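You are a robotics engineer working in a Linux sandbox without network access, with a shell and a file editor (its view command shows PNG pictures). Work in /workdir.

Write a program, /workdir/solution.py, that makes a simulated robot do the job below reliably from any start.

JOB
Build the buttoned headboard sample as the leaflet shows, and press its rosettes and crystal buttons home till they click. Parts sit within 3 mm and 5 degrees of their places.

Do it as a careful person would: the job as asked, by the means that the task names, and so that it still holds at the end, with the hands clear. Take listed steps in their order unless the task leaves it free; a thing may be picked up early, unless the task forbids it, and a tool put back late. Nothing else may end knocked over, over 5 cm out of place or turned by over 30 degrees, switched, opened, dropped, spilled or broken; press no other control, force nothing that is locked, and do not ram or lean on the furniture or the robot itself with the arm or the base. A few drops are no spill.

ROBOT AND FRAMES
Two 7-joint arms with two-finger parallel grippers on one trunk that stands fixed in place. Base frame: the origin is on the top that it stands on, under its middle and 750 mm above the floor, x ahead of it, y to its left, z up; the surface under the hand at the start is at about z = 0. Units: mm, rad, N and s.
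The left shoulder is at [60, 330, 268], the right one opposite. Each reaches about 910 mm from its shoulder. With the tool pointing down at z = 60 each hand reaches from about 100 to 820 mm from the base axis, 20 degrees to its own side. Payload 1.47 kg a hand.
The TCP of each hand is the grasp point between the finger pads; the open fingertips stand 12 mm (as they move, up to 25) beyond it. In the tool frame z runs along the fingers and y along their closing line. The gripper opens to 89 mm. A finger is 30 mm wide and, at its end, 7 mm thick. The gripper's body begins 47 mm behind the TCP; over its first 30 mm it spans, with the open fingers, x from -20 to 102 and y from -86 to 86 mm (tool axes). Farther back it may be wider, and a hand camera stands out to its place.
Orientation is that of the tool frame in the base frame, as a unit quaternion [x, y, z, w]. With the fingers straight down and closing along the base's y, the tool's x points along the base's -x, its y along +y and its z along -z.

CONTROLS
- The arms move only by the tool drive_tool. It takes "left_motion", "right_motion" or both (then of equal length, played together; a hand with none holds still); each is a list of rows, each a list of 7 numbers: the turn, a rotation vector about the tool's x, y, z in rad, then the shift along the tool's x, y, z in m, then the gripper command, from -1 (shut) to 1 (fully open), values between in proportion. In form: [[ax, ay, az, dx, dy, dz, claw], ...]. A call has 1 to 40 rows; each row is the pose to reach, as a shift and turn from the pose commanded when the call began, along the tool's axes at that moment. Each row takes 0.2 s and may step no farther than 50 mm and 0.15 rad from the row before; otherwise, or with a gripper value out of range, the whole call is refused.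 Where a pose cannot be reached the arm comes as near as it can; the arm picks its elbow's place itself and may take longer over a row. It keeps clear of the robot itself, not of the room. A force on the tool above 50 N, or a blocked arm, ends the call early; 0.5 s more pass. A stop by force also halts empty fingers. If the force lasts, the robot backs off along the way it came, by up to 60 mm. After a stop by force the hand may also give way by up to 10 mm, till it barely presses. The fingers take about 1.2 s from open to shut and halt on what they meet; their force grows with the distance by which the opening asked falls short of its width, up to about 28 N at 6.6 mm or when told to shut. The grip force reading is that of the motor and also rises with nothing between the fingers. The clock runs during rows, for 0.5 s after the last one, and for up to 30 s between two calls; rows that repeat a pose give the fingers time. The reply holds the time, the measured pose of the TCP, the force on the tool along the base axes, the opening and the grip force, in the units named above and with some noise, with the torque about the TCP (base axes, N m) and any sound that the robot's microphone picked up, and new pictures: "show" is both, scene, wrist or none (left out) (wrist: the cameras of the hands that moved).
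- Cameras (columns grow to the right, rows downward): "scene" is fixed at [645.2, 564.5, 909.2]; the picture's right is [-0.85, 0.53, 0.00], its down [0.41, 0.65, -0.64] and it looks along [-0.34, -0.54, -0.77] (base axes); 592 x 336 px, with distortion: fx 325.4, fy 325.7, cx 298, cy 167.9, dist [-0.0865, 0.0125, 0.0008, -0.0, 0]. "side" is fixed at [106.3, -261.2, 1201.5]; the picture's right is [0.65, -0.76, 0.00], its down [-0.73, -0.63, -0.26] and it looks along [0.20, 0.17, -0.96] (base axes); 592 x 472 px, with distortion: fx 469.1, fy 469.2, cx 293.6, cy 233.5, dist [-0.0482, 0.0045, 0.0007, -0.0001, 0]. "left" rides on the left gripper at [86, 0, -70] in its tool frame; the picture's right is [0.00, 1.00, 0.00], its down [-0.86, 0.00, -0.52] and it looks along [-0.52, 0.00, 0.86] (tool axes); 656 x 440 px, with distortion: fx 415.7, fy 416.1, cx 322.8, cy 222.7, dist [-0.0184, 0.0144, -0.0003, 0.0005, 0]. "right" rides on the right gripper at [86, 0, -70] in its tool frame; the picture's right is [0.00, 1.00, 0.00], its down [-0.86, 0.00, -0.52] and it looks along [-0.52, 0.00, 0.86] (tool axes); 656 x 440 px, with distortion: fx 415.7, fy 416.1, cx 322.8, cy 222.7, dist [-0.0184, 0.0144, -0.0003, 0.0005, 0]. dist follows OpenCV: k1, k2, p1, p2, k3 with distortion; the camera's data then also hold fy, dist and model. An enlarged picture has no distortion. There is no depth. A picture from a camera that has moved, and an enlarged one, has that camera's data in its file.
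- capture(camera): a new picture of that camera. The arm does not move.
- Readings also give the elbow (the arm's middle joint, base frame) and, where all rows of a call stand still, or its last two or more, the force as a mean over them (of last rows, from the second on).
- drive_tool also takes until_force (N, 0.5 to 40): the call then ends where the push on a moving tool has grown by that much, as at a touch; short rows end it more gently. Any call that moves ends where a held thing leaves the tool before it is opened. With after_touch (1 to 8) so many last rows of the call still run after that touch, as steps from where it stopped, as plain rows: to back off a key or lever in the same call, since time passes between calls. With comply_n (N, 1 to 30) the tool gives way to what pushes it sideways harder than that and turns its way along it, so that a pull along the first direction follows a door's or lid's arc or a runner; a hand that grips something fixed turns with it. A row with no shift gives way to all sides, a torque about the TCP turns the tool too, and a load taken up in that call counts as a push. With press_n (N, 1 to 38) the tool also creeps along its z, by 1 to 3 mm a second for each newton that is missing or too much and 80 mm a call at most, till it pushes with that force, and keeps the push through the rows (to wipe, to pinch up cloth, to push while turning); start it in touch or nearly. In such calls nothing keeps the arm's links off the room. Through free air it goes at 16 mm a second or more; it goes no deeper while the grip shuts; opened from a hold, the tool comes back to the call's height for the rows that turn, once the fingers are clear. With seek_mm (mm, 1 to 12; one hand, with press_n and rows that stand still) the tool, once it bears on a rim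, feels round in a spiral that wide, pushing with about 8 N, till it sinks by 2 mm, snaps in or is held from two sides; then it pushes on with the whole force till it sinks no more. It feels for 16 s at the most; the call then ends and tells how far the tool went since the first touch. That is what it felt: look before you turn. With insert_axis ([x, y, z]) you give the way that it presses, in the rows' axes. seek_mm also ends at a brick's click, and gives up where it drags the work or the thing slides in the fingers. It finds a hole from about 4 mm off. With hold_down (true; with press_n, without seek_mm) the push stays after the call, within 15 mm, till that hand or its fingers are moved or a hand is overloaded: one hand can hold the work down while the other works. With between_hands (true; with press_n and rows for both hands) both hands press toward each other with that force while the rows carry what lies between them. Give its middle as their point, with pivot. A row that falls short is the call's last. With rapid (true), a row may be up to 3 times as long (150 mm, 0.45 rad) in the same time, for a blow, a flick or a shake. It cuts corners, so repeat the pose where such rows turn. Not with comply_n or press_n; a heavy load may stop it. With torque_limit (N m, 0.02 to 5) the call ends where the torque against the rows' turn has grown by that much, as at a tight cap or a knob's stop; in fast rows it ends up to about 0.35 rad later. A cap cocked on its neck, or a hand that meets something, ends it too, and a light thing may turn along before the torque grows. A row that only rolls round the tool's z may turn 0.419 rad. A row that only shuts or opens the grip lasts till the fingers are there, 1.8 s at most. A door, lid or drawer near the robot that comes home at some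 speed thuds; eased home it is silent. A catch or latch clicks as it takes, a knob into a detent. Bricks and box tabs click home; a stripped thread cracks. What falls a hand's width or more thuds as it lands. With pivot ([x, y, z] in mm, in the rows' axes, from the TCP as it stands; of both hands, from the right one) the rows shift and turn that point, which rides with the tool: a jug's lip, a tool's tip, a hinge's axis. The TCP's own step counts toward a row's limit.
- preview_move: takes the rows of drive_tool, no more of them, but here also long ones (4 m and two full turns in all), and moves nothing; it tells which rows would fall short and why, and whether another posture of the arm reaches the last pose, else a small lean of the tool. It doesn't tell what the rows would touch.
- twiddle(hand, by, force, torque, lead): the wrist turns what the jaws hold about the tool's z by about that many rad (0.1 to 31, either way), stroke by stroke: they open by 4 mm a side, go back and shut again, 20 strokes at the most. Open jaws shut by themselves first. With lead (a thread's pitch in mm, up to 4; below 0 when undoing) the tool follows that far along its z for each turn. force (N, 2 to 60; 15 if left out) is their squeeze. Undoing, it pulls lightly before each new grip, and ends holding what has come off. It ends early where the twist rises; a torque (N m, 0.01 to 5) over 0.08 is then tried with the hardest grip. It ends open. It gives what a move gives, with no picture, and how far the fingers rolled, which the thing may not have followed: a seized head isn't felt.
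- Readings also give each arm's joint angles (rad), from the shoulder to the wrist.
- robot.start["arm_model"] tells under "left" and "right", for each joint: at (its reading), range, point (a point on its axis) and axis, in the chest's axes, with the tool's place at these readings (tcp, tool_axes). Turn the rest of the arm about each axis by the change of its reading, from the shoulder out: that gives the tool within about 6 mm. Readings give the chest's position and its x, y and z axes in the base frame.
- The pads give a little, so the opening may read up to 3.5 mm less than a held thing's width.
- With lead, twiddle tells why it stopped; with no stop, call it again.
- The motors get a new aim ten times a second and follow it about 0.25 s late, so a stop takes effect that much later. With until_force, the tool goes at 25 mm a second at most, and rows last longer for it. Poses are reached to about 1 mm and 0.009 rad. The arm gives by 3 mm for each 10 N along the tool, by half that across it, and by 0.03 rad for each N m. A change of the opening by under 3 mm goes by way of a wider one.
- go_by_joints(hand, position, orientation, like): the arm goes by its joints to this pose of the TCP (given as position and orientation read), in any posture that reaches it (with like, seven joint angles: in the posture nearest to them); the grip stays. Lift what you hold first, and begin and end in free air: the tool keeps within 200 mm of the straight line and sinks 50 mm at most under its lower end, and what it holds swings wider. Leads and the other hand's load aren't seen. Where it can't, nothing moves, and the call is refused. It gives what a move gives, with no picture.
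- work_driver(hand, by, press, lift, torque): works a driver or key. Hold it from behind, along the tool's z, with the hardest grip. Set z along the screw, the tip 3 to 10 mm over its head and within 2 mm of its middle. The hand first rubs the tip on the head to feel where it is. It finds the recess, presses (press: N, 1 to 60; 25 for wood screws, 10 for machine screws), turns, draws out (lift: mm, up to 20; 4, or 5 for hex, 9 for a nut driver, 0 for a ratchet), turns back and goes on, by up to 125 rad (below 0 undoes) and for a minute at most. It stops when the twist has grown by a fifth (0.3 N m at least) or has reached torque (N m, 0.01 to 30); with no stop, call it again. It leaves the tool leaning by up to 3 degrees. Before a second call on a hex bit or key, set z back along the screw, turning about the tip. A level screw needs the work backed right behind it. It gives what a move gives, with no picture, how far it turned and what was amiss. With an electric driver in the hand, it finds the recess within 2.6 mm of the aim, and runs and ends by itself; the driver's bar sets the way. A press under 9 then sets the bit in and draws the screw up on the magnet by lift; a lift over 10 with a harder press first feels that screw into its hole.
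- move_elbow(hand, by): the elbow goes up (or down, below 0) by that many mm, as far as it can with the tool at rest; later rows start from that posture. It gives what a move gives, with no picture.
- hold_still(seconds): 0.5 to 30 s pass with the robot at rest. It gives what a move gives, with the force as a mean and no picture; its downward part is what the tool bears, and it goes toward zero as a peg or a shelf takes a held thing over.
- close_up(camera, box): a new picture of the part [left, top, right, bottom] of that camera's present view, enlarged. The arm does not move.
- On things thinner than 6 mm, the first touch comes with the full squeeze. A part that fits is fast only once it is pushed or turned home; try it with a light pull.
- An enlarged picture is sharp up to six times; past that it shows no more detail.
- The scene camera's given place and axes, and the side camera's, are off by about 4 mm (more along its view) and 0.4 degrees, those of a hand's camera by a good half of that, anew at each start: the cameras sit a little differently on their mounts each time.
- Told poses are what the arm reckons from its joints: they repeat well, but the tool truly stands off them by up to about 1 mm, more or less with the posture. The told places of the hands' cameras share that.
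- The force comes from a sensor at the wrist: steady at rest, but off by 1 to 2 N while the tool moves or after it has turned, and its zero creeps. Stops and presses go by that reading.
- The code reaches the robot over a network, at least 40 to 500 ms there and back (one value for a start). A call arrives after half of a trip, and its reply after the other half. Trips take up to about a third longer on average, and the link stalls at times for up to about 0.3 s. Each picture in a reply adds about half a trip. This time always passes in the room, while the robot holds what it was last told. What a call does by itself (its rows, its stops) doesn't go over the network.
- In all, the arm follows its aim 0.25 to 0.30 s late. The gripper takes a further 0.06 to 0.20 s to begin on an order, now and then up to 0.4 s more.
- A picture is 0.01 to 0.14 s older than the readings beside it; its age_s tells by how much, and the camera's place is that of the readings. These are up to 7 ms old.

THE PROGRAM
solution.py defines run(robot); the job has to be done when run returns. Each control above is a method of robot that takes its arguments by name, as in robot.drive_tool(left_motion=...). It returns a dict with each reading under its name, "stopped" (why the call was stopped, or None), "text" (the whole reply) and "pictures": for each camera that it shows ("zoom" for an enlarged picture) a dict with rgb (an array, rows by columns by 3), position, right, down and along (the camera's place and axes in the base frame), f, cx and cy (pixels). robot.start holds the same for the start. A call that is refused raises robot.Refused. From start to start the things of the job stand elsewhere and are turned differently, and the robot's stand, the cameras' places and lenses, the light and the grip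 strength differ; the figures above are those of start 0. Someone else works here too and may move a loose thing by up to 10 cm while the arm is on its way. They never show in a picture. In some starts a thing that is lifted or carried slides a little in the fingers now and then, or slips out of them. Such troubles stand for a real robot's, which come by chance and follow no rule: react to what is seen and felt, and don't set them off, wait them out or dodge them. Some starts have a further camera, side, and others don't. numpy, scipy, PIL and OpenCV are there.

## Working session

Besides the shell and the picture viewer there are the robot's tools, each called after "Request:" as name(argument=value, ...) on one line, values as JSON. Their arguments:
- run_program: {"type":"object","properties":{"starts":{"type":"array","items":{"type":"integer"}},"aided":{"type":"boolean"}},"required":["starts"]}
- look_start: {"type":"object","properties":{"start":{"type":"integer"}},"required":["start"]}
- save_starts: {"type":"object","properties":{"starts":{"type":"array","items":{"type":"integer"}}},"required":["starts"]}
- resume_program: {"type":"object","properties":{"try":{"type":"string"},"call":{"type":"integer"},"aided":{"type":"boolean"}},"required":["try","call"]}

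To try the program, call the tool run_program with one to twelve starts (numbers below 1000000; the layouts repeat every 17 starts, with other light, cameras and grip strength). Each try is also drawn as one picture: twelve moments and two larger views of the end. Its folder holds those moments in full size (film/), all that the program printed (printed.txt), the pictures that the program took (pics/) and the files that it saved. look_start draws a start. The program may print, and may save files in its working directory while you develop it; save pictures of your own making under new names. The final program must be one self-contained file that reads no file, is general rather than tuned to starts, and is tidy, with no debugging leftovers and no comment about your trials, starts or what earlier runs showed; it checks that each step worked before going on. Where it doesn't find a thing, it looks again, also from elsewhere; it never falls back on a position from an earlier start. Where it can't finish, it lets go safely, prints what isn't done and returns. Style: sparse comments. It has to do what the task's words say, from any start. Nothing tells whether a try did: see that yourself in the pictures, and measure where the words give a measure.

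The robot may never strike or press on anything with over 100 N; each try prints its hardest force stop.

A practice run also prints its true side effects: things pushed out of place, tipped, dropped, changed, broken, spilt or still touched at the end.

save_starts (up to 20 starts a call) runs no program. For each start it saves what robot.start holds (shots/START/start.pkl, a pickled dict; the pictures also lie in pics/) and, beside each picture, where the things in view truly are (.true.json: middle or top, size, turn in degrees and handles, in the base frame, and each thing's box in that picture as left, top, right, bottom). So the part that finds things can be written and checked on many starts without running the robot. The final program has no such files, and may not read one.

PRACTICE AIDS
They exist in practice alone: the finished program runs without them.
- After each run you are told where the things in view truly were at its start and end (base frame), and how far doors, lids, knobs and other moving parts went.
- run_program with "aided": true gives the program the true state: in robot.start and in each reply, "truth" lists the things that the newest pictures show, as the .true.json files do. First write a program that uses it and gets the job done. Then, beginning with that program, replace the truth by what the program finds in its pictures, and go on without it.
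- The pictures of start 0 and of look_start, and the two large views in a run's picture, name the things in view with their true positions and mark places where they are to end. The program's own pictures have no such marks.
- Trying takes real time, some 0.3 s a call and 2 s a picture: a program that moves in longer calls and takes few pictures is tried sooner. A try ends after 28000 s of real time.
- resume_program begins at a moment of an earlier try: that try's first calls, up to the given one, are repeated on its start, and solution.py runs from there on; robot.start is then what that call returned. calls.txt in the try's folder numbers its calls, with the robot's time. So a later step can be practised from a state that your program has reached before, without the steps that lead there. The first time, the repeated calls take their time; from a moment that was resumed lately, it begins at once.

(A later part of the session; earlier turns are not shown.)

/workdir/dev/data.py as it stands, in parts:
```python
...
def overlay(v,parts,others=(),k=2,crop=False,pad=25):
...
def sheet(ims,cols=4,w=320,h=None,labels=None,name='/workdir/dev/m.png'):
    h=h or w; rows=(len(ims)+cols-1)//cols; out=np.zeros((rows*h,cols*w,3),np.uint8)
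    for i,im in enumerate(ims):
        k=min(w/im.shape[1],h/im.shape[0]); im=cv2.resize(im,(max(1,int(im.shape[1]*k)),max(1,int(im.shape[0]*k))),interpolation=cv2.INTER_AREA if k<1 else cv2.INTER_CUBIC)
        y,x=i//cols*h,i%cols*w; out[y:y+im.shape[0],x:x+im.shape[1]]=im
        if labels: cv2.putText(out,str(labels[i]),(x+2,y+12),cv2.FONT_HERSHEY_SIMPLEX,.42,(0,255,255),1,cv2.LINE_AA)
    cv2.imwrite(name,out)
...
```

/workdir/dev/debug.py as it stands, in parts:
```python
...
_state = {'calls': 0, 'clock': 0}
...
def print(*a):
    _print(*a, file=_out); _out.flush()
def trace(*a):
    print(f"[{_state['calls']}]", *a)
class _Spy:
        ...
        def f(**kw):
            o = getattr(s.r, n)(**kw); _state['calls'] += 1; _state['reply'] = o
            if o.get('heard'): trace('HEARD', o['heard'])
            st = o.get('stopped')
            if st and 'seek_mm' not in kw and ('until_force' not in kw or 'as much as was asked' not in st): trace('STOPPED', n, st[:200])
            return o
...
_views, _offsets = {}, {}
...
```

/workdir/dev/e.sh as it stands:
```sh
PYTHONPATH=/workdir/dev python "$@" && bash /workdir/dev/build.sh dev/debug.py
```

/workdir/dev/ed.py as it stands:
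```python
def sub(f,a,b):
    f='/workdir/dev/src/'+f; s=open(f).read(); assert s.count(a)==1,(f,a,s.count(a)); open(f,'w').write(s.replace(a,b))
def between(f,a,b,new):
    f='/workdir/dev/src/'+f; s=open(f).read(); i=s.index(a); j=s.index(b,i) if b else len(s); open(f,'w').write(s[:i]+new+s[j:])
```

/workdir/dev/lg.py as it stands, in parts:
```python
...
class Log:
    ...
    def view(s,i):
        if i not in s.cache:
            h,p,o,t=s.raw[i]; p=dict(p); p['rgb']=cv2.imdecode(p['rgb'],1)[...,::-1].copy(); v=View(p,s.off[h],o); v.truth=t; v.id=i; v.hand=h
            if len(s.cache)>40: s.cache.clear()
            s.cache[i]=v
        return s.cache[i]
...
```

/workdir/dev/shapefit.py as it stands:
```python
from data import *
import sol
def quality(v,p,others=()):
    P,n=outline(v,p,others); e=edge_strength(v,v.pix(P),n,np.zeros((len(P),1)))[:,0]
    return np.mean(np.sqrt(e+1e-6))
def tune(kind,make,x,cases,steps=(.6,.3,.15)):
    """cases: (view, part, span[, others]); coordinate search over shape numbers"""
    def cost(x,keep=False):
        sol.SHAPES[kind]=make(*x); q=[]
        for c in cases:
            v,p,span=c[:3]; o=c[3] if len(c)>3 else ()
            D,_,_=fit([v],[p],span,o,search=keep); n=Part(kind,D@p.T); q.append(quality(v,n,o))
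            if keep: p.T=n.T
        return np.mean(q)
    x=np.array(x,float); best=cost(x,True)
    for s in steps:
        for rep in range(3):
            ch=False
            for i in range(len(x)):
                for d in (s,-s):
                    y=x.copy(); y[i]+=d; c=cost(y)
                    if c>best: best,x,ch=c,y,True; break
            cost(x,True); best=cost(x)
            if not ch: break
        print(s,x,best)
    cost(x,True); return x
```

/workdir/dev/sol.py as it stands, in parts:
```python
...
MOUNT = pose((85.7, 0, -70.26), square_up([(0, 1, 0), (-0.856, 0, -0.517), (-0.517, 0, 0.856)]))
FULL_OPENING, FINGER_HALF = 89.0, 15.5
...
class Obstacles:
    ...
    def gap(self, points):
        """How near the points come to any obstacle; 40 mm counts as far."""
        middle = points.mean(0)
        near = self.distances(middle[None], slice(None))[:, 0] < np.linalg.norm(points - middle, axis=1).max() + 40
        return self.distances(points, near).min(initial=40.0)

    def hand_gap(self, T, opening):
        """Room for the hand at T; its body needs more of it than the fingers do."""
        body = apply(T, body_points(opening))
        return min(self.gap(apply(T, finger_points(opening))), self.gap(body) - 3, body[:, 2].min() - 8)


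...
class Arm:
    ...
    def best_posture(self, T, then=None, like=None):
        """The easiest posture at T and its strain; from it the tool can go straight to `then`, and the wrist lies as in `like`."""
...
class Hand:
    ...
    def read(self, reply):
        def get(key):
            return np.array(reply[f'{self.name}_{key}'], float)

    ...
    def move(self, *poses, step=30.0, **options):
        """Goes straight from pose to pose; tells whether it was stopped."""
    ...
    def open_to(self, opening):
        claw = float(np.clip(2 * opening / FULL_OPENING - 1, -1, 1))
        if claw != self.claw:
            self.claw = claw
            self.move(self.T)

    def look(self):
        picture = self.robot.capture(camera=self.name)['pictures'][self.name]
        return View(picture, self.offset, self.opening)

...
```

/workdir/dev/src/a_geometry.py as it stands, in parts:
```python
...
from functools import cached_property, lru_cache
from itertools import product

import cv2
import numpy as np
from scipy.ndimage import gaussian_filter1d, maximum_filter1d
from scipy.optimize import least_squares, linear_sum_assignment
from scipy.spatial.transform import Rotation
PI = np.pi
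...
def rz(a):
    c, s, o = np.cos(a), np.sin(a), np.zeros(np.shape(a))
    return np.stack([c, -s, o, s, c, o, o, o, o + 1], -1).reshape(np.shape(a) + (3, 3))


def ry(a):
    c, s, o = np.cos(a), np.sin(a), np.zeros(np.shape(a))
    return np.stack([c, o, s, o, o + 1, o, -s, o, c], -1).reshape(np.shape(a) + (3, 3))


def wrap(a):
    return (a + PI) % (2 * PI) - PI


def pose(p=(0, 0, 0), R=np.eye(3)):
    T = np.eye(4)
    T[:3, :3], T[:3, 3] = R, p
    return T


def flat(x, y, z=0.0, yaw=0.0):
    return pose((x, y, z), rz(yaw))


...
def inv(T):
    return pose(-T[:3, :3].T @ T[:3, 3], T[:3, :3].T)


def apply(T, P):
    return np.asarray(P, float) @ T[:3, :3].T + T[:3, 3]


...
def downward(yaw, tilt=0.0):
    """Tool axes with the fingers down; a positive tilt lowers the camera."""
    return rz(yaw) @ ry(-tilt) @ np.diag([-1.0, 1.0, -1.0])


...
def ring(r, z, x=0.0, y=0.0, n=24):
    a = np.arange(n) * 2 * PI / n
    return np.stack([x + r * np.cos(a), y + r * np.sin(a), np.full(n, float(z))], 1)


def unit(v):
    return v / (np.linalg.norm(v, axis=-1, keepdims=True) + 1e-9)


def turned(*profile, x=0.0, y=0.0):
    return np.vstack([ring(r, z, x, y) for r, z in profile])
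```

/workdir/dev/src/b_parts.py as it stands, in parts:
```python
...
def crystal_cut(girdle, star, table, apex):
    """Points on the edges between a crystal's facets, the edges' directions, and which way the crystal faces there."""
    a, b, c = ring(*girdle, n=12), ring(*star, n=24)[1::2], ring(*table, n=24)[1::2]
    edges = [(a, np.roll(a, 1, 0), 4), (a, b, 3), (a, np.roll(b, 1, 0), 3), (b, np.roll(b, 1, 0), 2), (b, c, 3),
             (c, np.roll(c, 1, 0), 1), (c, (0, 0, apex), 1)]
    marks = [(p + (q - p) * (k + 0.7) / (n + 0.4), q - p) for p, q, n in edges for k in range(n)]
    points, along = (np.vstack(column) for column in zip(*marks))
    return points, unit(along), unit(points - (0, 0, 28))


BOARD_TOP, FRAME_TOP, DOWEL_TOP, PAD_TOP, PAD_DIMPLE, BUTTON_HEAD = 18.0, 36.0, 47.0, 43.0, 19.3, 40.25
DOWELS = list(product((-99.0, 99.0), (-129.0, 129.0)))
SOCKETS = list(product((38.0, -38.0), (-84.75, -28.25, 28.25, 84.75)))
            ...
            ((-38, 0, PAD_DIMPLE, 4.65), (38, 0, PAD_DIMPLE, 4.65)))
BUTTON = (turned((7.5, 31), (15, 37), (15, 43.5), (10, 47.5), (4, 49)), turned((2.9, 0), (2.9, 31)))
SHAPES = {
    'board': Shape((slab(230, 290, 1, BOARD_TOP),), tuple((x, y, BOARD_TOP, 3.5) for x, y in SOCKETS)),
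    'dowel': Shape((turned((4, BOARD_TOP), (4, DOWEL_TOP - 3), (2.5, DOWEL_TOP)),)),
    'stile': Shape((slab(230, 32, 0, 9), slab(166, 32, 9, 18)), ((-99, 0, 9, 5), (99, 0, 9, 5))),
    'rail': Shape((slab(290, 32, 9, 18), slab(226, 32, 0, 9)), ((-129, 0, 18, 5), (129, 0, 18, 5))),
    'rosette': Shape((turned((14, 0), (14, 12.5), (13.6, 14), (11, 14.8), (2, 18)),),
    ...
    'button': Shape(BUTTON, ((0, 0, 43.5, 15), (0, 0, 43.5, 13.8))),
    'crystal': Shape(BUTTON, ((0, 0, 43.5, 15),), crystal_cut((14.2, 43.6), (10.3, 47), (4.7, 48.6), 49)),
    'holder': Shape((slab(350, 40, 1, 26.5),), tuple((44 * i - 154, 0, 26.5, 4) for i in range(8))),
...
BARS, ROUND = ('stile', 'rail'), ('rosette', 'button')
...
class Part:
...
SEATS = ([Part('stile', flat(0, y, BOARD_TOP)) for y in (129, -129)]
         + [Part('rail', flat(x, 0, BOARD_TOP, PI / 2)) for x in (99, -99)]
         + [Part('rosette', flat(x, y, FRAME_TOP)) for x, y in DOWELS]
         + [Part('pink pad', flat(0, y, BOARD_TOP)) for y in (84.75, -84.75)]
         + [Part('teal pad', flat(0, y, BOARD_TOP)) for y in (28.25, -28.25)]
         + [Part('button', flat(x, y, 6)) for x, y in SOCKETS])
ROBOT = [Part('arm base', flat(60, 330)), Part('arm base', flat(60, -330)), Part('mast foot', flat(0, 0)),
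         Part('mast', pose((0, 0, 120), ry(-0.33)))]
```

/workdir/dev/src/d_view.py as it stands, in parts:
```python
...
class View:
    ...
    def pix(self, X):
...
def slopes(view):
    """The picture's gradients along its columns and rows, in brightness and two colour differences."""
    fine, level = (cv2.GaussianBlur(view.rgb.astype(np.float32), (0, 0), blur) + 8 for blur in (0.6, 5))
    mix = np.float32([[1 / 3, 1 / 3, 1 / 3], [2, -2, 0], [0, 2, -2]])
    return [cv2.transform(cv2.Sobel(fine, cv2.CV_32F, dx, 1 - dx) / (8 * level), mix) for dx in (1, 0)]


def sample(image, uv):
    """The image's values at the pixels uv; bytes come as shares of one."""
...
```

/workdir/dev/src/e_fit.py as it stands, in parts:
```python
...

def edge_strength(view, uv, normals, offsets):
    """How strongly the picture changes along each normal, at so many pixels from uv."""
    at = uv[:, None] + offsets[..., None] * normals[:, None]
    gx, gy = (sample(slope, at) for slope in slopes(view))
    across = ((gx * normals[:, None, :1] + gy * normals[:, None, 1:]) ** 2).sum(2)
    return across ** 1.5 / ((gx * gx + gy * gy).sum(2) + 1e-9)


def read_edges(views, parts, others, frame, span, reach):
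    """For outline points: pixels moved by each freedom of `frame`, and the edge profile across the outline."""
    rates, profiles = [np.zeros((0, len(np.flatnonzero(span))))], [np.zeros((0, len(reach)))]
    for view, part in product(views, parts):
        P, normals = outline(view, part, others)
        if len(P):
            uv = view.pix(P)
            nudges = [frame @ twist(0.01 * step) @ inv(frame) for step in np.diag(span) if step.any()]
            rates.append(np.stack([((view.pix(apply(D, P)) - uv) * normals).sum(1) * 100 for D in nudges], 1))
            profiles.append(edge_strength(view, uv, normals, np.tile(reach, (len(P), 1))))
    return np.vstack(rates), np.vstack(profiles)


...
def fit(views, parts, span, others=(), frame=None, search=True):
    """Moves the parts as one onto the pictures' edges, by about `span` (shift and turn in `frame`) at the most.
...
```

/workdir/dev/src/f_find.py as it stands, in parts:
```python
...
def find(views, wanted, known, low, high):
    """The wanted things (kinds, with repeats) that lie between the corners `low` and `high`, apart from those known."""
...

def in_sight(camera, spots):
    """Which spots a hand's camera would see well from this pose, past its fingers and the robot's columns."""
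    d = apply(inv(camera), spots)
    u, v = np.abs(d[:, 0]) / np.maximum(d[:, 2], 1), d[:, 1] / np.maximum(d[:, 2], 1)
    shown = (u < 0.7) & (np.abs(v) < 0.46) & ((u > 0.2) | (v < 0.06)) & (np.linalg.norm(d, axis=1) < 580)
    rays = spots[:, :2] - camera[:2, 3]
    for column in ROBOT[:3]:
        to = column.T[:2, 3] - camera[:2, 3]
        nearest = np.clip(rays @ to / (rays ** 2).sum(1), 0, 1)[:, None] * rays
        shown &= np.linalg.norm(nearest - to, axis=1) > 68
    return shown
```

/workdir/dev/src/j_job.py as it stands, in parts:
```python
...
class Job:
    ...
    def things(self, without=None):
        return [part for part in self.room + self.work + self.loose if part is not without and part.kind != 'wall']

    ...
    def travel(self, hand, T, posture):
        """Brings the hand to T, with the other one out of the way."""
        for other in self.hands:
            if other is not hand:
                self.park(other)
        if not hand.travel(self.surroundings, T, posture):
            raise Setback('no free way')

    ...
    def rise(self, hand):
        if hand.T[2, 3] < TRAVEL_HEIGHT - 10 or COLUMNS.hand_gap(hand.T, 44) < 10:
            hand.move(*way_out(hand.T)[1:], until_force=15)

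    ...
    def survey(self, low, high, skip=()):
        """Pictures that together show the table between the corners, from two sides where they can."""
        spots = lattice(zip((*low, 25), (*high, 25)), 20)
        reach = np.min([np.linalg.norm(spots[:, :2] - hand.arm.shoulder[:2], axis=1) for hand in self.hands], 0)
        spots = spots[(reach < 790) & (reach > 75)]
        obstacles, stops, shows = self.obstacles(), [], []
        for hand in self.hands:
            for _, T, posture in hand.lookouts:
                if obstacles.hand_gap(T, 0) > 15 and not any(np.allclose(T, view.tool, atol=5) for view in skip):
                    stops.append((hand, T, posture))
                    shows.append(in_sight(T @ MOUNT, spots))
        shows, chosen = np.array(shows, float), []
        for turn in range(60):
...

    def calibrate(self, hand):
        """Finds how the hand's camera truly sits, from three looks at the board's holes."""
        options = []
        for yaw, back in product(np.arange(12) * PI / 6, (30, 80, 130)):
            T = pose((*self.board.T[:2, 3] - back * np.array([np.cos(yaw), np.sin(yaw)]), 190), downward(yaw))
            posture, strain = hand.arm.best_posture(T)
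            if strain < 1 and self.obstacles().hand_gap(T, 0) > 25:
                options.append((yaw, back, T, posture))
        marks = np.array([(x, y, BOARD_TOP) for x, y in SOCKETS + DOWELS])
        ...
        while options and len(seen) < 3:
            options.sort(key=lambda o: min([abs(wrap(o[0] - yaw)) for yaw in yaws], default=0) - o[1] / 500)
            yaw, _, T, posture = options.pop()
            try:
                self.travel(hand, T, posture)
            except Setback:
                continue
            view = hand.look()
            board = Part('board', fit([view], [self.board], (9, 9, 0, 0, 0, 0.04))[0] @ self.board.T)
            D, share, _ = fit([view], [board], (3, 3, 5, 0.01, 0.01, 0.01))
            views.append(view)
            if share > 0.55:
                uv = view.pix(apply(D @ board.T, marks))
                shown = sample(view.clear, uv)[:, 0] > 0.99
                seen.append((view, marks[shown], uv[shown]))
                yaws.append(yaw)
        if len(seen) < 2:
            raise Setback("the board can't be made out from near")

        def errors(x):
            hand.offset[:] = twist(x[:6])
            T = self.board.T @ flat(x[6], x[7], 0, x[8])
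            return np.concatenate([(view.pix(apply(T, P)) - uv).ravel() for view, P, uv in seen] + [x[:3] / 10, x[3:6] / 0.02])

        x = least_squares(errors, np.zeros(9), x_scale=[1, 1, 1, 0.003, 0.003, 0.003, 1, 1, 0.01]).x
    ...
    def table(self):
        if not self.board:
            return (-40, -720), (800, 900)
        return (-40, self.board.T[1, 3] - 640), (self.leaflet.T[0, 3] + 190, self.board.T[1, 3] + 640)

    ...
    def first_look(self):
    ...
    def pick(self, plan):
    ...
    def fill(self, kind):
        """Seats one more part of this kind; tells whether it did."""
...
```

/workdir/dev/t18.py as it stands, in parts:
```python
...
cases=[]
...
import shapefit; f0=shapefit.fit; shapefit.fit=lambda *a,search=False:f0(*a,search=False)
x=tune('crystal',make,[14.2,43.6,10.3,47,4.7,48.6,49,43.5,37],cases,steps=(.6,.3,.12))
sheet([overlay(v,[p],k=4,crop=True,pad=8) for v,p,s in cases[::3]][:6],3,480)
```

View /workdir/dev/m.png

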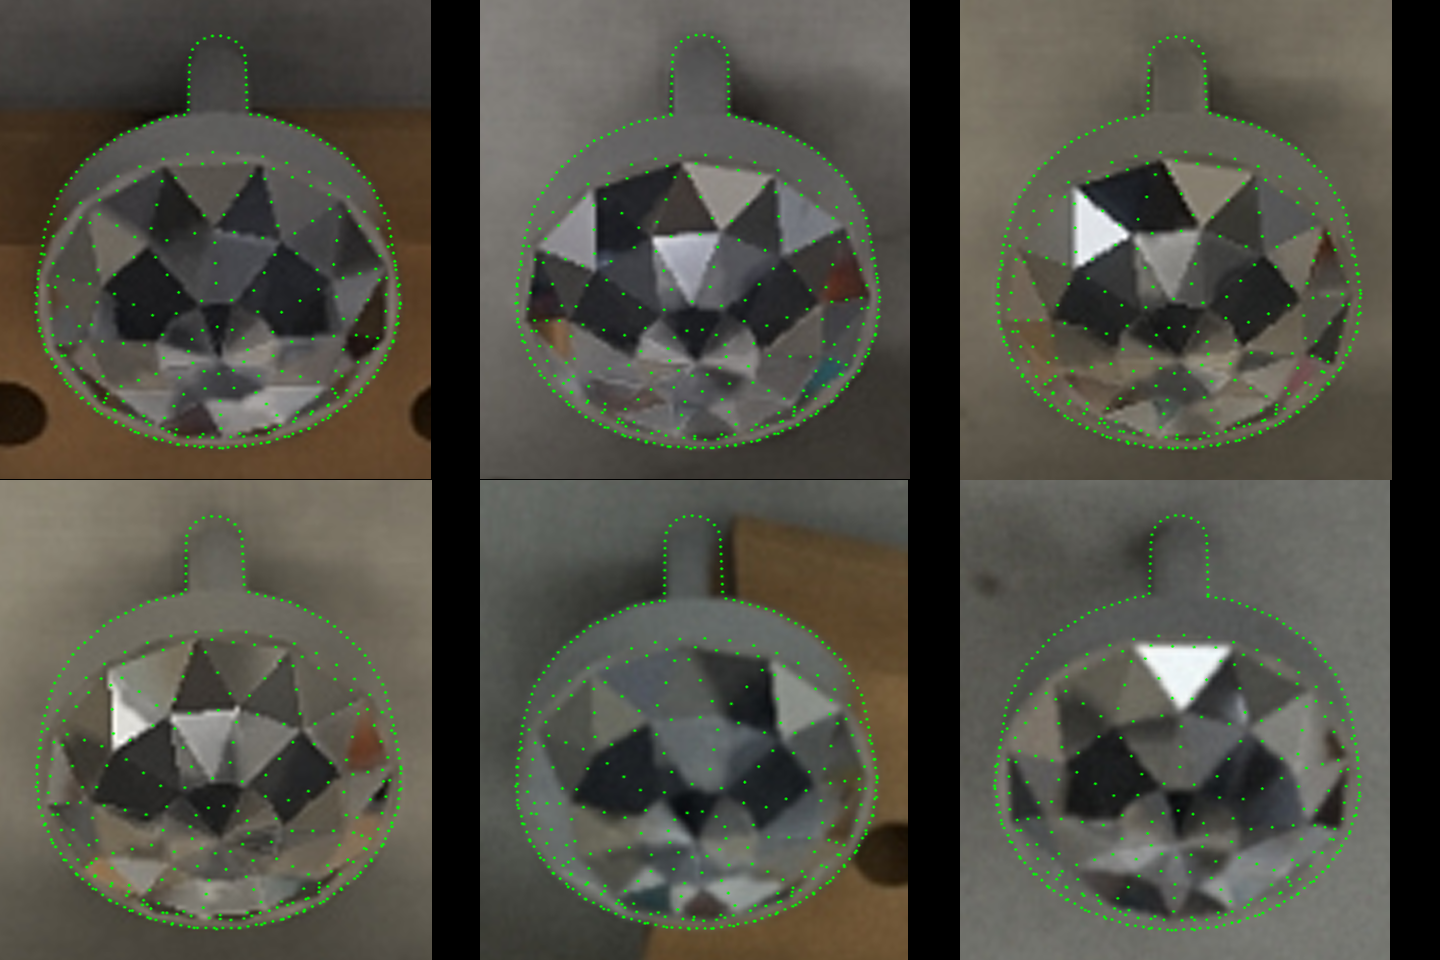

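```bash
cd /workdir/dev; cat > /tmp/e4.py <<'E'
from ed import *
between('b_parts.py',"    a, b, c = ring(*girdle","    marks = ",'''    a, b, c = ring(*girdle, n=12), ring(*star, n=24)[1::2], ring(*table, n=12)
    before = np.roll(b, 1, 0)
    edges = [(a, np.roll(a, 1, 0), 4), (a, b, 3), (a, before, 3), (b, before, 2), (c, b, 3), (c, before, 3),
             (c, np.roll(c, 1, 0), 1), (c, (0, 0, apex), 1)]
''')
sub('b_parts.py',"crystal_cut((14.2, 43.6), (10.3, 47), (4.7, 48.6), 49)","crystal_cut((14.3, 43.3), (10.5, 47.4), (4.7, 49), 49.9)")
E
bash e.sh /tmp/e4.py; sed -i 's/\[14.2,43.6,10.3,47,4.7,48.6,49,43.5,37\]/[14.3,43.3,10.5,47.4,4.7,49,49.9,43.5,37]/' t18.py; cat >> t18.py <<'E'
# mean edge map in the button's own axes
g=np.mgrid[-16:16:.08,-16:16:.08].transpose(1,2,0); r=np.linalg.norm(g,axis=2); z=np.interp(r,[0,x[4],x[2],x[0]],[x[6],x[5],x[3],x[1]]); G=np.dstack([g,z]); acc=0;W=0
for v,p,s in cases:
    gx,gy=sol.slopes(v); m=np.sqrt((gx**2+gy**2).sum(2))
    for k in range(12):
        T=p.T@flat(0,0,0,k*PI/6); w=np.clip((unit(apply(inv(T),v.T[:3,3])-G)*unit(G-(0,0,28))).sum(2)-.6,0,1)**2
        acc=acc+w*sample(m,v.pix(apply(T,G))); W=W+w
im=np.uint8(np.clip(acc/(W+1e-6)/np.percentile(acc/(W+1e-6),99.5),0,1)*255); im=cv2.cvtColor(im,8)
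for P in sol.SHAPES['crystal'].creases[0]: cv2.circle(im,(int((P[1]+16)/.08),int((P[0]+16)/.08)),1,(0,0,255),-1)
sheet([im]+[overlay(v,[p],k=4,crop=True,pad=8) for v,p,s in cases[1::3]][:2],3,480)
E
timeout 570 python t18.py
```

```text
450 0.72 0.57 | 480 0.68 0.5 | 508 0.57 0.49 | 555 0.66 0.5 | 584 0.69 0.51 | 448 0.69 0.53 | 483 0.66 0.49 | 515 0.68 0.56 | 549 0.71 0.55 | 583 0.63 0.46 | 420 0.61 0.48 | 448 0.58 0.41 | 482 0.64 0.48 | 544 0.56 0.38 | 575 0.62 0.45 | 504 0.49 0.36 | 567 0.64 0.49 | 598 0.59 0.43 | 642 0.67 0.49 | 693 0.65 0.48 | 0.6 [14.3 43.3 10.5 47.4  4.7 49.6 50.5 43.5 37. ] 0.3160465860374414
0.3 [14.3 43.3 10.5 47.4  5.  49.6 50.2 43.5 37. ] 0.3177360906845017
0.12 [14.3 43.3 10.5 47.4  5.  49.6 50.2 43.5 37. ] 0.3176919992123563
```

View /workdir/dev/m.png

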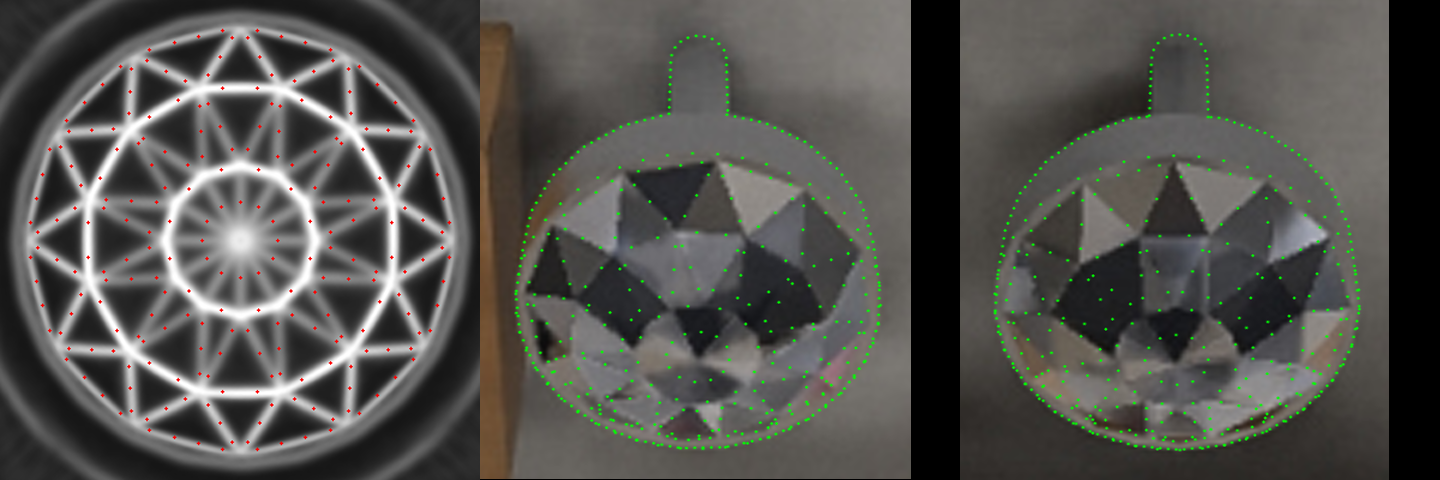

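```bash
cd /workdir/dev; cat > /tmp/e5.py <<'E'
from ed import *
sub('b_parts.py',"crystal_cut((14.3, 43.3), (10.5, 47.4), (4.7, 49), 49.9)","crystal_cut((14.3, 43.3), (10.5, 47.4), (5, 49.6), 50.2)")
sub('b_parts.py',"(15, 43.5), (10, 47.5), (4, 49))","(15, 43.5), (10.3, 47.4), (4.9, 49.6))")
sub('b_parts.py',"""(a, np.roll(a, 1, 0), 4), (a, b, 3), (a, before, 3), (b, before, 2), (c, b, 3), (c, before, 3),
             (c, np.roll(c, 1, 0), 1), (c, (0, 0, apex), 1)]""","""(a, np.roll(a, 1, 0), 3), (a, b, 3), (a, before, 3), (b, before, 4), (c, b, 1), (c, before, 1),
             (c, np.roll(c, 1, 0), 2), (c, (0, 0, apex), 1)]""")
sub('a_geometry.py',"import numpy as np\n","import numpy as np\nfrom numpy.lib.stride_tricks import sliding_window_view\n")
between('e_fit.py',"def edge_strength(","def read_edges(",'''def edge_strength(view, at, normals):
    """How strongly the picture changes along the normals, at a table of pixels."""
    gx, gy = (sample(slope, at) for slope in slopes(view))
    across = ((gx * normals[..., :1] + gy * normals[..., 1:]) ** 2).sum(2)
    return across ** 1.5 / ((gx * gx + gy * gy).sum(2) + 1e-9)


''')
sub('e_fit.py',"edge_strength(view, uv, normals, np.tile(reach, (len(P), 1)))","edge_strength(view, uv[:, None] + reach[:, None] * normals[:, None], normals[:, None])")
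s=open('/workdir/dev/src/e_fit.py').read()+'''def crystal_pose(head, axis, spin=0.0):
    lean, toward = np.arccos(np.clip(axis[2], -1, 1)), np.arctan2(axis[1], axis[0])
    return pose(head, rz(toward) @ ry(lean) @ rz(spin - toward)) @ pose((0, 0, -BUTTON_HEAD))


def seek_crystal(view, head, axes, reach):
    """Matches the facets of a button with its head near `head` and one of the axes; gives the best as scored parts."""
    eye = view.T[:3, 3]
    pitch, slide = 0.4, int(reach / 0.4)
    half, middle = slide + 50, view.pix(head)
    pixels = np.linalg.norm(view.pix(head + pitch * view.T[:3, 0]) - middle)
    at = middle + np.mgrid[-half:half + 1, -half:half + 1].T * pixels
    field = np.array([edge_strength(view, at, normal[:2]) for normal in ring(1, 0, n=16)[:8]], np.float32)
    field = np.array([cv2.GaussianBlur(layer / (layer + 0.03), (0, 0), 1.1) for layer in field]) * sample(view.clear, at)
    windows = sliding_window_view(field - field.mean(0), (2 * slide + 1,) * 2, (1, 2))
    points, along, facing = SHAPES['crystal'].creases
    matches = []
    for axis, spin in product(axes[axes @ unit(eye - head) > 0.1], np.arange(4) * PI / 24):
        T = crystal_pose(head, axis, spin)
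        shown = (unit(apply(inv(T), eye) - points) * facing).sum(1) > 0.15
        uv, ahead = view.pix(apply(T, [points[shown], points[shown] + 0.1 * along[shown]]))
        turn = np.rint(np.arctan2(*(ahead - uv).T[::-1]) * 8 / PI + 4).astype(int) % 8
        u, v = np.clip(np.rint((uv - middle) / pixels).astype(int) + 50, 0, 100).T
        score = windows[turn, v, u].sum(0) / np.sqrt(len(points) * shown.sum())
        down, right = (np.array(np.unravel_index(score.argmax(), score.shape)) - slide) * pitch
        matches.append(Part('crystal', pose(view.T[:3, :2] @ (right, down)) @ T, score.max()))
    return sorted(matches, key=lambda match: -match.score)


'''
open('/workdir/dev/src/e_fit.py','w').write(s)
sub('a_geometry.py','''def turned(*profile''','''def directions(count):
    """Evenly spread over a ball, from straight up to straight down."""
    k = np.arange(count)
    z = 1 - 2 * k / (count - 1)
    return np.stack([np.sqrt(1 - z * z) * np.cos(2.4 * k), np.sqrt(1 - z * z) * np.sin(2.4 * k), z], 1)


def turned(*profile''')
E
bash e.sh /tmp/e5.py; sed -i 's/edge_strength(v,v.pix(P),n,np.zeros((len(P),1)))/edge_strength(v,v.pix(P)[:,None],n[:,None])/' shapefit.py; cat > t19.py <<'E'
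from lg import *
import time
for run in sys.argv[1:]:
    L=Log(run); print(run)
    for c,w,V,P,span,O,frame,(D,q,n) in L.cases(who=['locate','check_grip'],kind='button'):
        v=V[0]; p=Part('button',D@P[0].T); t=time.time()
        M=seek_crystal(v,p.middle+(2,-2,0),directions(400)[:170],8); t=time.time()-t
        m=M[0]; far=next(x for x in M if x.T[:3,2]@m.T[:3,2]<np.cos(.4))
        D2,q2,n2=fit([v],[m],(2,2,.01,.15,.15,.1),search=False); r=Part('crystal',D2@m.T)
        D2,q2,n2=fit([v],[r],(2,2,.01,.15,.15,.1),search=False); r=Part('crystal',D2@r.T)
        print(c,w[:3],'%.2f %.2f'%(m.score,far.score),m.T[:2,2],'->',r.T[:2,2],r.middle-p.middle,'%.2f t%.1f'%(q2,t))
E
timeout 570 python t19.py 017_start2 | cut -c1-120
```

```text
017_start2
439 loc 0.13 0.10 [0. 0.] -> [ 0.03 -0.  ] [ 0.56 -0.18 -0.82] 0.48 t0.3
457 loc 0.16 0.11 [0. 0.] -> [ 0.01 -0.01] [ 0.37  0.08 -1.03] 0.57 t0.3
460 loc 0.15 0.09 [0. 0.] -> [ 0.01 -0.  ] [ 0.56 -0.05 -0.82] 0.50 t0.3
476 loc 0.15 0.10 [0. 0.] -> [0. 0.] [-0.16 -0.34  0.83] 0.58 t0.3
479 loc 0.17 0.09 [0. 0.] -> [-0.    0.01] [-0.16 -0.46  0.62] 0.60 t0.3
486 che 0.12 0.09 [0. 0.] -> [-0.    0.02] [ 0.99 -0.28  1.03] 0.67 t0.2
506 loc 0.15 0.11 [0. 0.] -> [0.03 0.01] [ 0.43 -0.09 -0.83] 0.55 t0.3
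521 loc 0.16 0.12 [0. 0.] -> [ 0.   -0.01] [ 0.49  0.06 -1.03] 0.60 t0.3
524 loc 0.16 0.08 [0. 0.] -> [ 0. -0.] [ 0.4  -0.11 -1.03] 0.57 t0.2
538 loc 0.15 0.11 [0. 0.] -> [-0. -0.] [ 0.17  0.1  -0.42] 0.56 t0.3
541 loc 0.16 0.10 [0. 0.] -> [ 0. -0.] [ 0.15  0.09 -0.2 ] 0.62 t0.3
548 che 0.12 0.08 [0. 0.] -> [-0.    0.01] [ 0.88 -0.49  1.03] 0.65 t0.3
569 loc 0.14 0.10 [-0.07  0.07] -> [0.01 0.01] [ 0.2   0.05 -0.41] 0.57 t0.3
572 loc 0.15 0.09 [-0.07  0.07] -> [ 0.   -0.01] [ 0.27  0.12 -0.41] 0.54 t0.3
580 che 0.13 0.08 [-0.07  0.07] -> [-0.05  0.04] [ 0.27 -0.28  0.21] 0.52 t0.3
605 loc 0.16 0.10 [-0.07  0.07] -> [-0. -0.] [ 0.35 -0.02 -0.61] 0.65 t0.3
608 loc 0.16 0.09 [-0.07  0.07] -> [0.01 0.  ] [ 0.47 -0.1  -0.63] 0.61 t0.3
617 che 0.12 0.08 [0. 0.] -> [-0.01  0.  ] [ 0.52 -0.9  -1.05] 0.70 t0.3
641 loc 0.15 0.12 [0. 0.] -> [ 0.01 -0.01] [ 0.58 -0.04  1.03] 0.64 t0.3
644 loc 0.14 0.08 [0. 0.] -> [-0.02 -0.  ] [1.13 0.08 1.01] 0.64 t0.3
651 che 0.10 0.08 [0. 0.] -> [0.01 0.02] [ 0.89 -1.79  1.27] 0.68 t0.2
667 loc 0.14 0.10 [0. 0.] -> [0.01 0.01] [0.11 0.07 0.31] 0.66 t0.3
670 loc 0.14 0.09 [0. 0.] -> [ 0.   -0.01] [0.33 0.15 0.29] 0.63 t0.3
677 che 0.10 0.07 [0. 0.] -> [ 0.02 -0.  ] [-0.31 -0.51 -0.29] 0.62 t0.2
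697 loc 0.17 0.13 [-0.4   0.02] -> [-0.4   0.04] [ 0.59 -0.06 -0.39] 0.73 t0.4
700 loc 0.17 0.12 [-0.4   0.02] -> [-0.43  0.06] [ 0.28 -0.18 -0.46] 0.74 t0.3
707 che 0.09 0.08 [0.3  0.25] -> [0.31 0.28] [ 0.84 -0.34 -0.01] 0.42 t0.3
```

```bash
cd /workdir/dev
cat > /tmp/e6.py <<'E'
from ed import *
between('j_job.py',"    def calibrate(self, hand):","            board = Part('board', fit([view]",'''    def looks_round(self, hands, place, height):
        """Pictures of a place from this high, each from a side that is as new as can be."""
        obstacles, options, yaws = self.obstacles(), [], []
        for hand, yaw, back, more in product(hands, np.arange(12) * PI / 6, (30, 80, 130), (0, 70)):
            T = pose((*place[:2] - back * np.array([np.cos(yaw), np.sin(yaw)]), height + more), downward(yaw))
            posture, strain = hand.arm.best_posture(T)
            if strain < 1.5 and obstacles.hand_gap(T, 89) > 25 and unblocked(T @ MOUNT, place[None])[0]:
                options.append((back / 300 + more / 150 + strain / 3, hand, yaw, T, posture))
        while options:
            options.sort(key=lambda o: min([abs(wrap(o[2] - yaw)) for yaw in yaws], default=0) - o[0] - 0.3 * o[1].parked)
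            _, hand, yaw, T, posture = options.pop()
            try:
                self.travel(hand, T, posture)
            except Setback:
                continue
            yaws.append(yaw)
            if not hand.load:
                hand.open_to(FULL_OPENING)
            yield hand.look()

    def calibrate(self, hand):
        """Finds how the hand's camera truly sits, from three looks at the board's holes."""
        marks = np.array([(x, y, BOARD_TOP) for x, y in SOCKETS + DOWELS])
        views, seen = [], []
        for view in islice(self.looks_round([hand], self.board.middle, 190), 8):
''')
sub('j_job.py',"                yaws.append(yaw)\n        if len(seen) < 2:","                if len(seen) == 3:\n                    break\n        if len(seen) < 2:")
sub('a_geometry.py',"from itertools import product","from itertools import islice, product")
between('f_find.py',"def in_sight(",None,'''def unblocked(camera, spots):
    """Which spots none of the robot's columns hides from the camera."""
    rays, shown = spots[:, :2] - camera[:2, 3], np.ones(len(spots), bool)
    for column in ROBOT[:3]:
        to = column.T[:2, 3] - camera[:2, 3]
        nearest = np.clip(rays @ to / (rays ** 2).sum(1), 0, 1)[:, None] * rays
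        shown &= np.linalg.norm(nearest - to, axis=1) > np.minimum(68, np.linalg.norm(rays - to, axis=1) - 1)
    return shown


def in_sight(camera, spots):
    """Which spots a hand's camera would see well from this pose, past its shut fingers."""
    d = apply(inv(camera), spots)
    u, v = np.abs(d[:, 0]) / np.maximum(d[:, 2], 1), d[:, 1] / np.maximum(d[:, 2], 1)
    return (u < 0.7) & (np.abs(v) < 0.46) & ((u > 0.2) | (v < 0.06)) & (np.linalg.norm(d, axis=1) < 580) & unblocked(camera, spots)


''')
sub('j_job.py',"        spots = spots[(reach < 790) & (reach > 75)]","        spots = spots[(reach < 790) & (reach > 75) & (np.linalg.norm(spots[:, :2], axis=1) > 60)]")
E
bash e.sh /tmp/e6.py; cat > x_drop.py <<'E'


import os
KINDS = {'plywood backboard':'board','short stile':'stile','long rail':'rail','pink velvet pad':'pink pad','teal velvet pad':'teal pad','corner rosette':'rosette','crystal stud button':'button'}
def _run(robot):
    start = int(os.getcwd().split('start')[-1]); rng = np.random.default_rng(start)
    mode = {0: 'A', 7: 'A', 9: 'B', 11: 'B', 4: 'C', 6: 'C'}[start]
    job = Job(robot); job.first_look(); drops = []
    def drop(kind, over_board):
        parts = [p for p in job.loose if p.kind == kind and not getattr(p, 'dropped', 0)]
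        plans = [pl for pl in (job.plan(p, next(s for s in SEATS if s.kind == kind)) for p in parts) if pl]
        if not plans: return
        plan = min(plans, key=lambda pl: pl.cost); hand = plan.hand
        try:
            job.pick(plan)
            for _ in range(300):
                p = apply(job.board.T, rng.uniform(-1, 1, 3) * ((100, 130, 0) if over_board else (230, 480, 0)))
                if not over_board and (job.obstacles().gap(np.array([[*p[:2], 10]])) < 39 or p[0] > job.leaflet.T[0, 3] - 70): continue
                T = pose((*p[:2], 160), downward(rng.uniform(-PI, PI))); q, s = hand.arm.best_posture(T, like=hand.joints)
                if s < 1 and job.obstacles().gap(apply(T, hand.points)) > 39: break
            job.travel(hand, T, q)
            a = rng.uniform(-PI, PI); d = np.array([np.cos(a), np.sin(a), 0]) * 30
            hand.move(pose(-2 * d) @ T); hand.load = None
            rows = hand.rows([pose(d) @ T], 30.1); hand.claw = 1.0
            for r in rows: r[6] = 1.0
            hand.read(robot.drive_tool(**{hand.name + '_motion': rows}))
        except Setback as e:
            trace('setback', e); hand.load = None; hand.open_to(89); job.rise(hand); p = hand.T[:3, 3]
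        c0 = _state['calls']; low, high = np.maximum(p[:2] - 230, job.table()[0]), np.minimum(p[:2] + 230, job.table()[1])
        views = job.survey(low, high); known = [(k.kind, k.T.copy()) for k in job.things()]
        truth = [t for v in views for t in (_views[v.id][3] or []) if KINDS.get(t['name']) == kind]
        cen = lambda t: np.array(t.get('centre', t.get('middle')), float)
        truth = [t for t in truth if all(np.linalg.norm(cen(t)[:2] - k.middle[:2]) > 6 for k in job.things() if k.kind == kind)]
        found = find(views, [kind], job.things(), low, high)
        at = cen(truth[0]) if truth else found[0].middle if found else p * (1, 1, 0)
        trace('DROP', kind, p[:2], 'truth', truth[:1], 'found', [(f.middle, round(f.score, 2)) for f in found[:3]])
        near = list(islice(job.looks_round(job.hands, at, at[2] + (130 if kind in ROUND else 190)), 4))
        drops.append((kind, p, truth[:1], at, [v.id for v in views], [v.id for v in near], known, (low, high)))
        pickle.dump(drops, open('drops.pkl', 'wb'))
        part = Part(kind, flat(*at[:2], max(0, at[2] - 25), np.radians(truth[0].get('yaw', 0)) + PI / 2 * ('pad' in kind) if truth else 0)); part.dropped = 1; job.loose.append(part)
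    if mode == 'A':
        for kind, over in [('stile', 1), ('rail', 0)] + [('rosette', 0)] * 4 + [('pink pad', 0)] + [('button', 0)] * 6 + [('rail', 1), ('teal pad', 1)]: drop(kind, over)
    else:
        for seat in SEATS[:4 if mode == 'B' else 12]: job.fill(seat.kind)
        for kind in ['rosette'] * 4 + ['pink pad', 'teal pad'] if mode == 'B' else ['button'] * 6: drop(kind, 1)
E
bash build.sh dev/debug.py dev/x_drop.py; python -c "
from lg import *
L=Log('017_start2'); print([t for t in L.raw[700][3] if 'button' in t['name']][:1])"
```

```text
[{'name': 'crystal stud button', 'centre': [413.0, 322.0, 31.0], 'size': [30.0, 29.0, 49.0], 'yaw': -36.0, 'tilt': 0, 'foot_top_z': [6.0, 55.0]}]
```

```bash
cd /workdir; ls; ls dev dev/src runs | head -120; wc -l dev/src/*.py solution.py; free -m
```

```text
dev
pics
runs
shots
solution.py
start0
dev:
a.png
a.txt
b.png
b.txt
base.py
brief.sh
build.sh
cam.py
collect.py
cover.py
cover2.py
data.py
debug.py
e.sh
ed.py
found0.pkl
found1.pkl
found2.pkl
found3.pkl
found4.pkl
found5.pkl
found6.pkl
found7.pkl
found8.pkl
geo.py
geo2.py
geo3.py
he0.npy
head.py
kin.py
kin0.py
lg.py
m.png
m2.png
mont.py
scenes0.png
scenes1.png
shapefit.py
sol.py
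src
summ.py
t1.py
t10.py
t11.py
t12.py
t13.py
t14.py
t15.py
t16.py
t17.py
t18.py
t19.py
t2.py
t3.py
t4.py
t5.py
t6.py
t7.py
t8.py
t9.py
x_drop.py
x_flip.py
x_near.py
x_seek.py

dev/src:
a_geometry.py
b_parts.py
c_hand_shape.py
d_view.py
e_fit.py
f_find.py
g_arm.py
h_plan.py
i_hand.py
j_job.py

runs:
002_start0
003_start0
004_start0
005_start0
006_start12
006_start15
006_start2
006_start3
007_start0
008_start0
009_start0
009_start1
009_start2
009_start3
009_start4
009_start5
009_start6
009_start7
009_start8
010_start0
011_start0
011_start1
012_start1
013_start0
014_start0
015_start0
015_start1
015_start3
015_start4
016_start0
016_start1
016_start4
017_start1
017_start10
017_start11
017_start12
017_start2
017_start3
017_start4
017_start5
   111 dev/src/a_geometry.py
    97 dev/src/b_parts.py
    56 dev/src/c_hand_shape.py
    69 dev/src/d_view.py
   160 dev/src/e_fit.py
   178 dev/src/f_find.py
    69 dev/src/g_arm.py
   130 dev/src/h_plan.py
   156 dev/src/i_hand.py
   482 dev/src/j_job.py
  1597 solution.py
  3105 total
               total        used        free      shared  buff/cache   available
Mem:            3984         329        3573          13         305        3655
Swap:              0           0           0
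```

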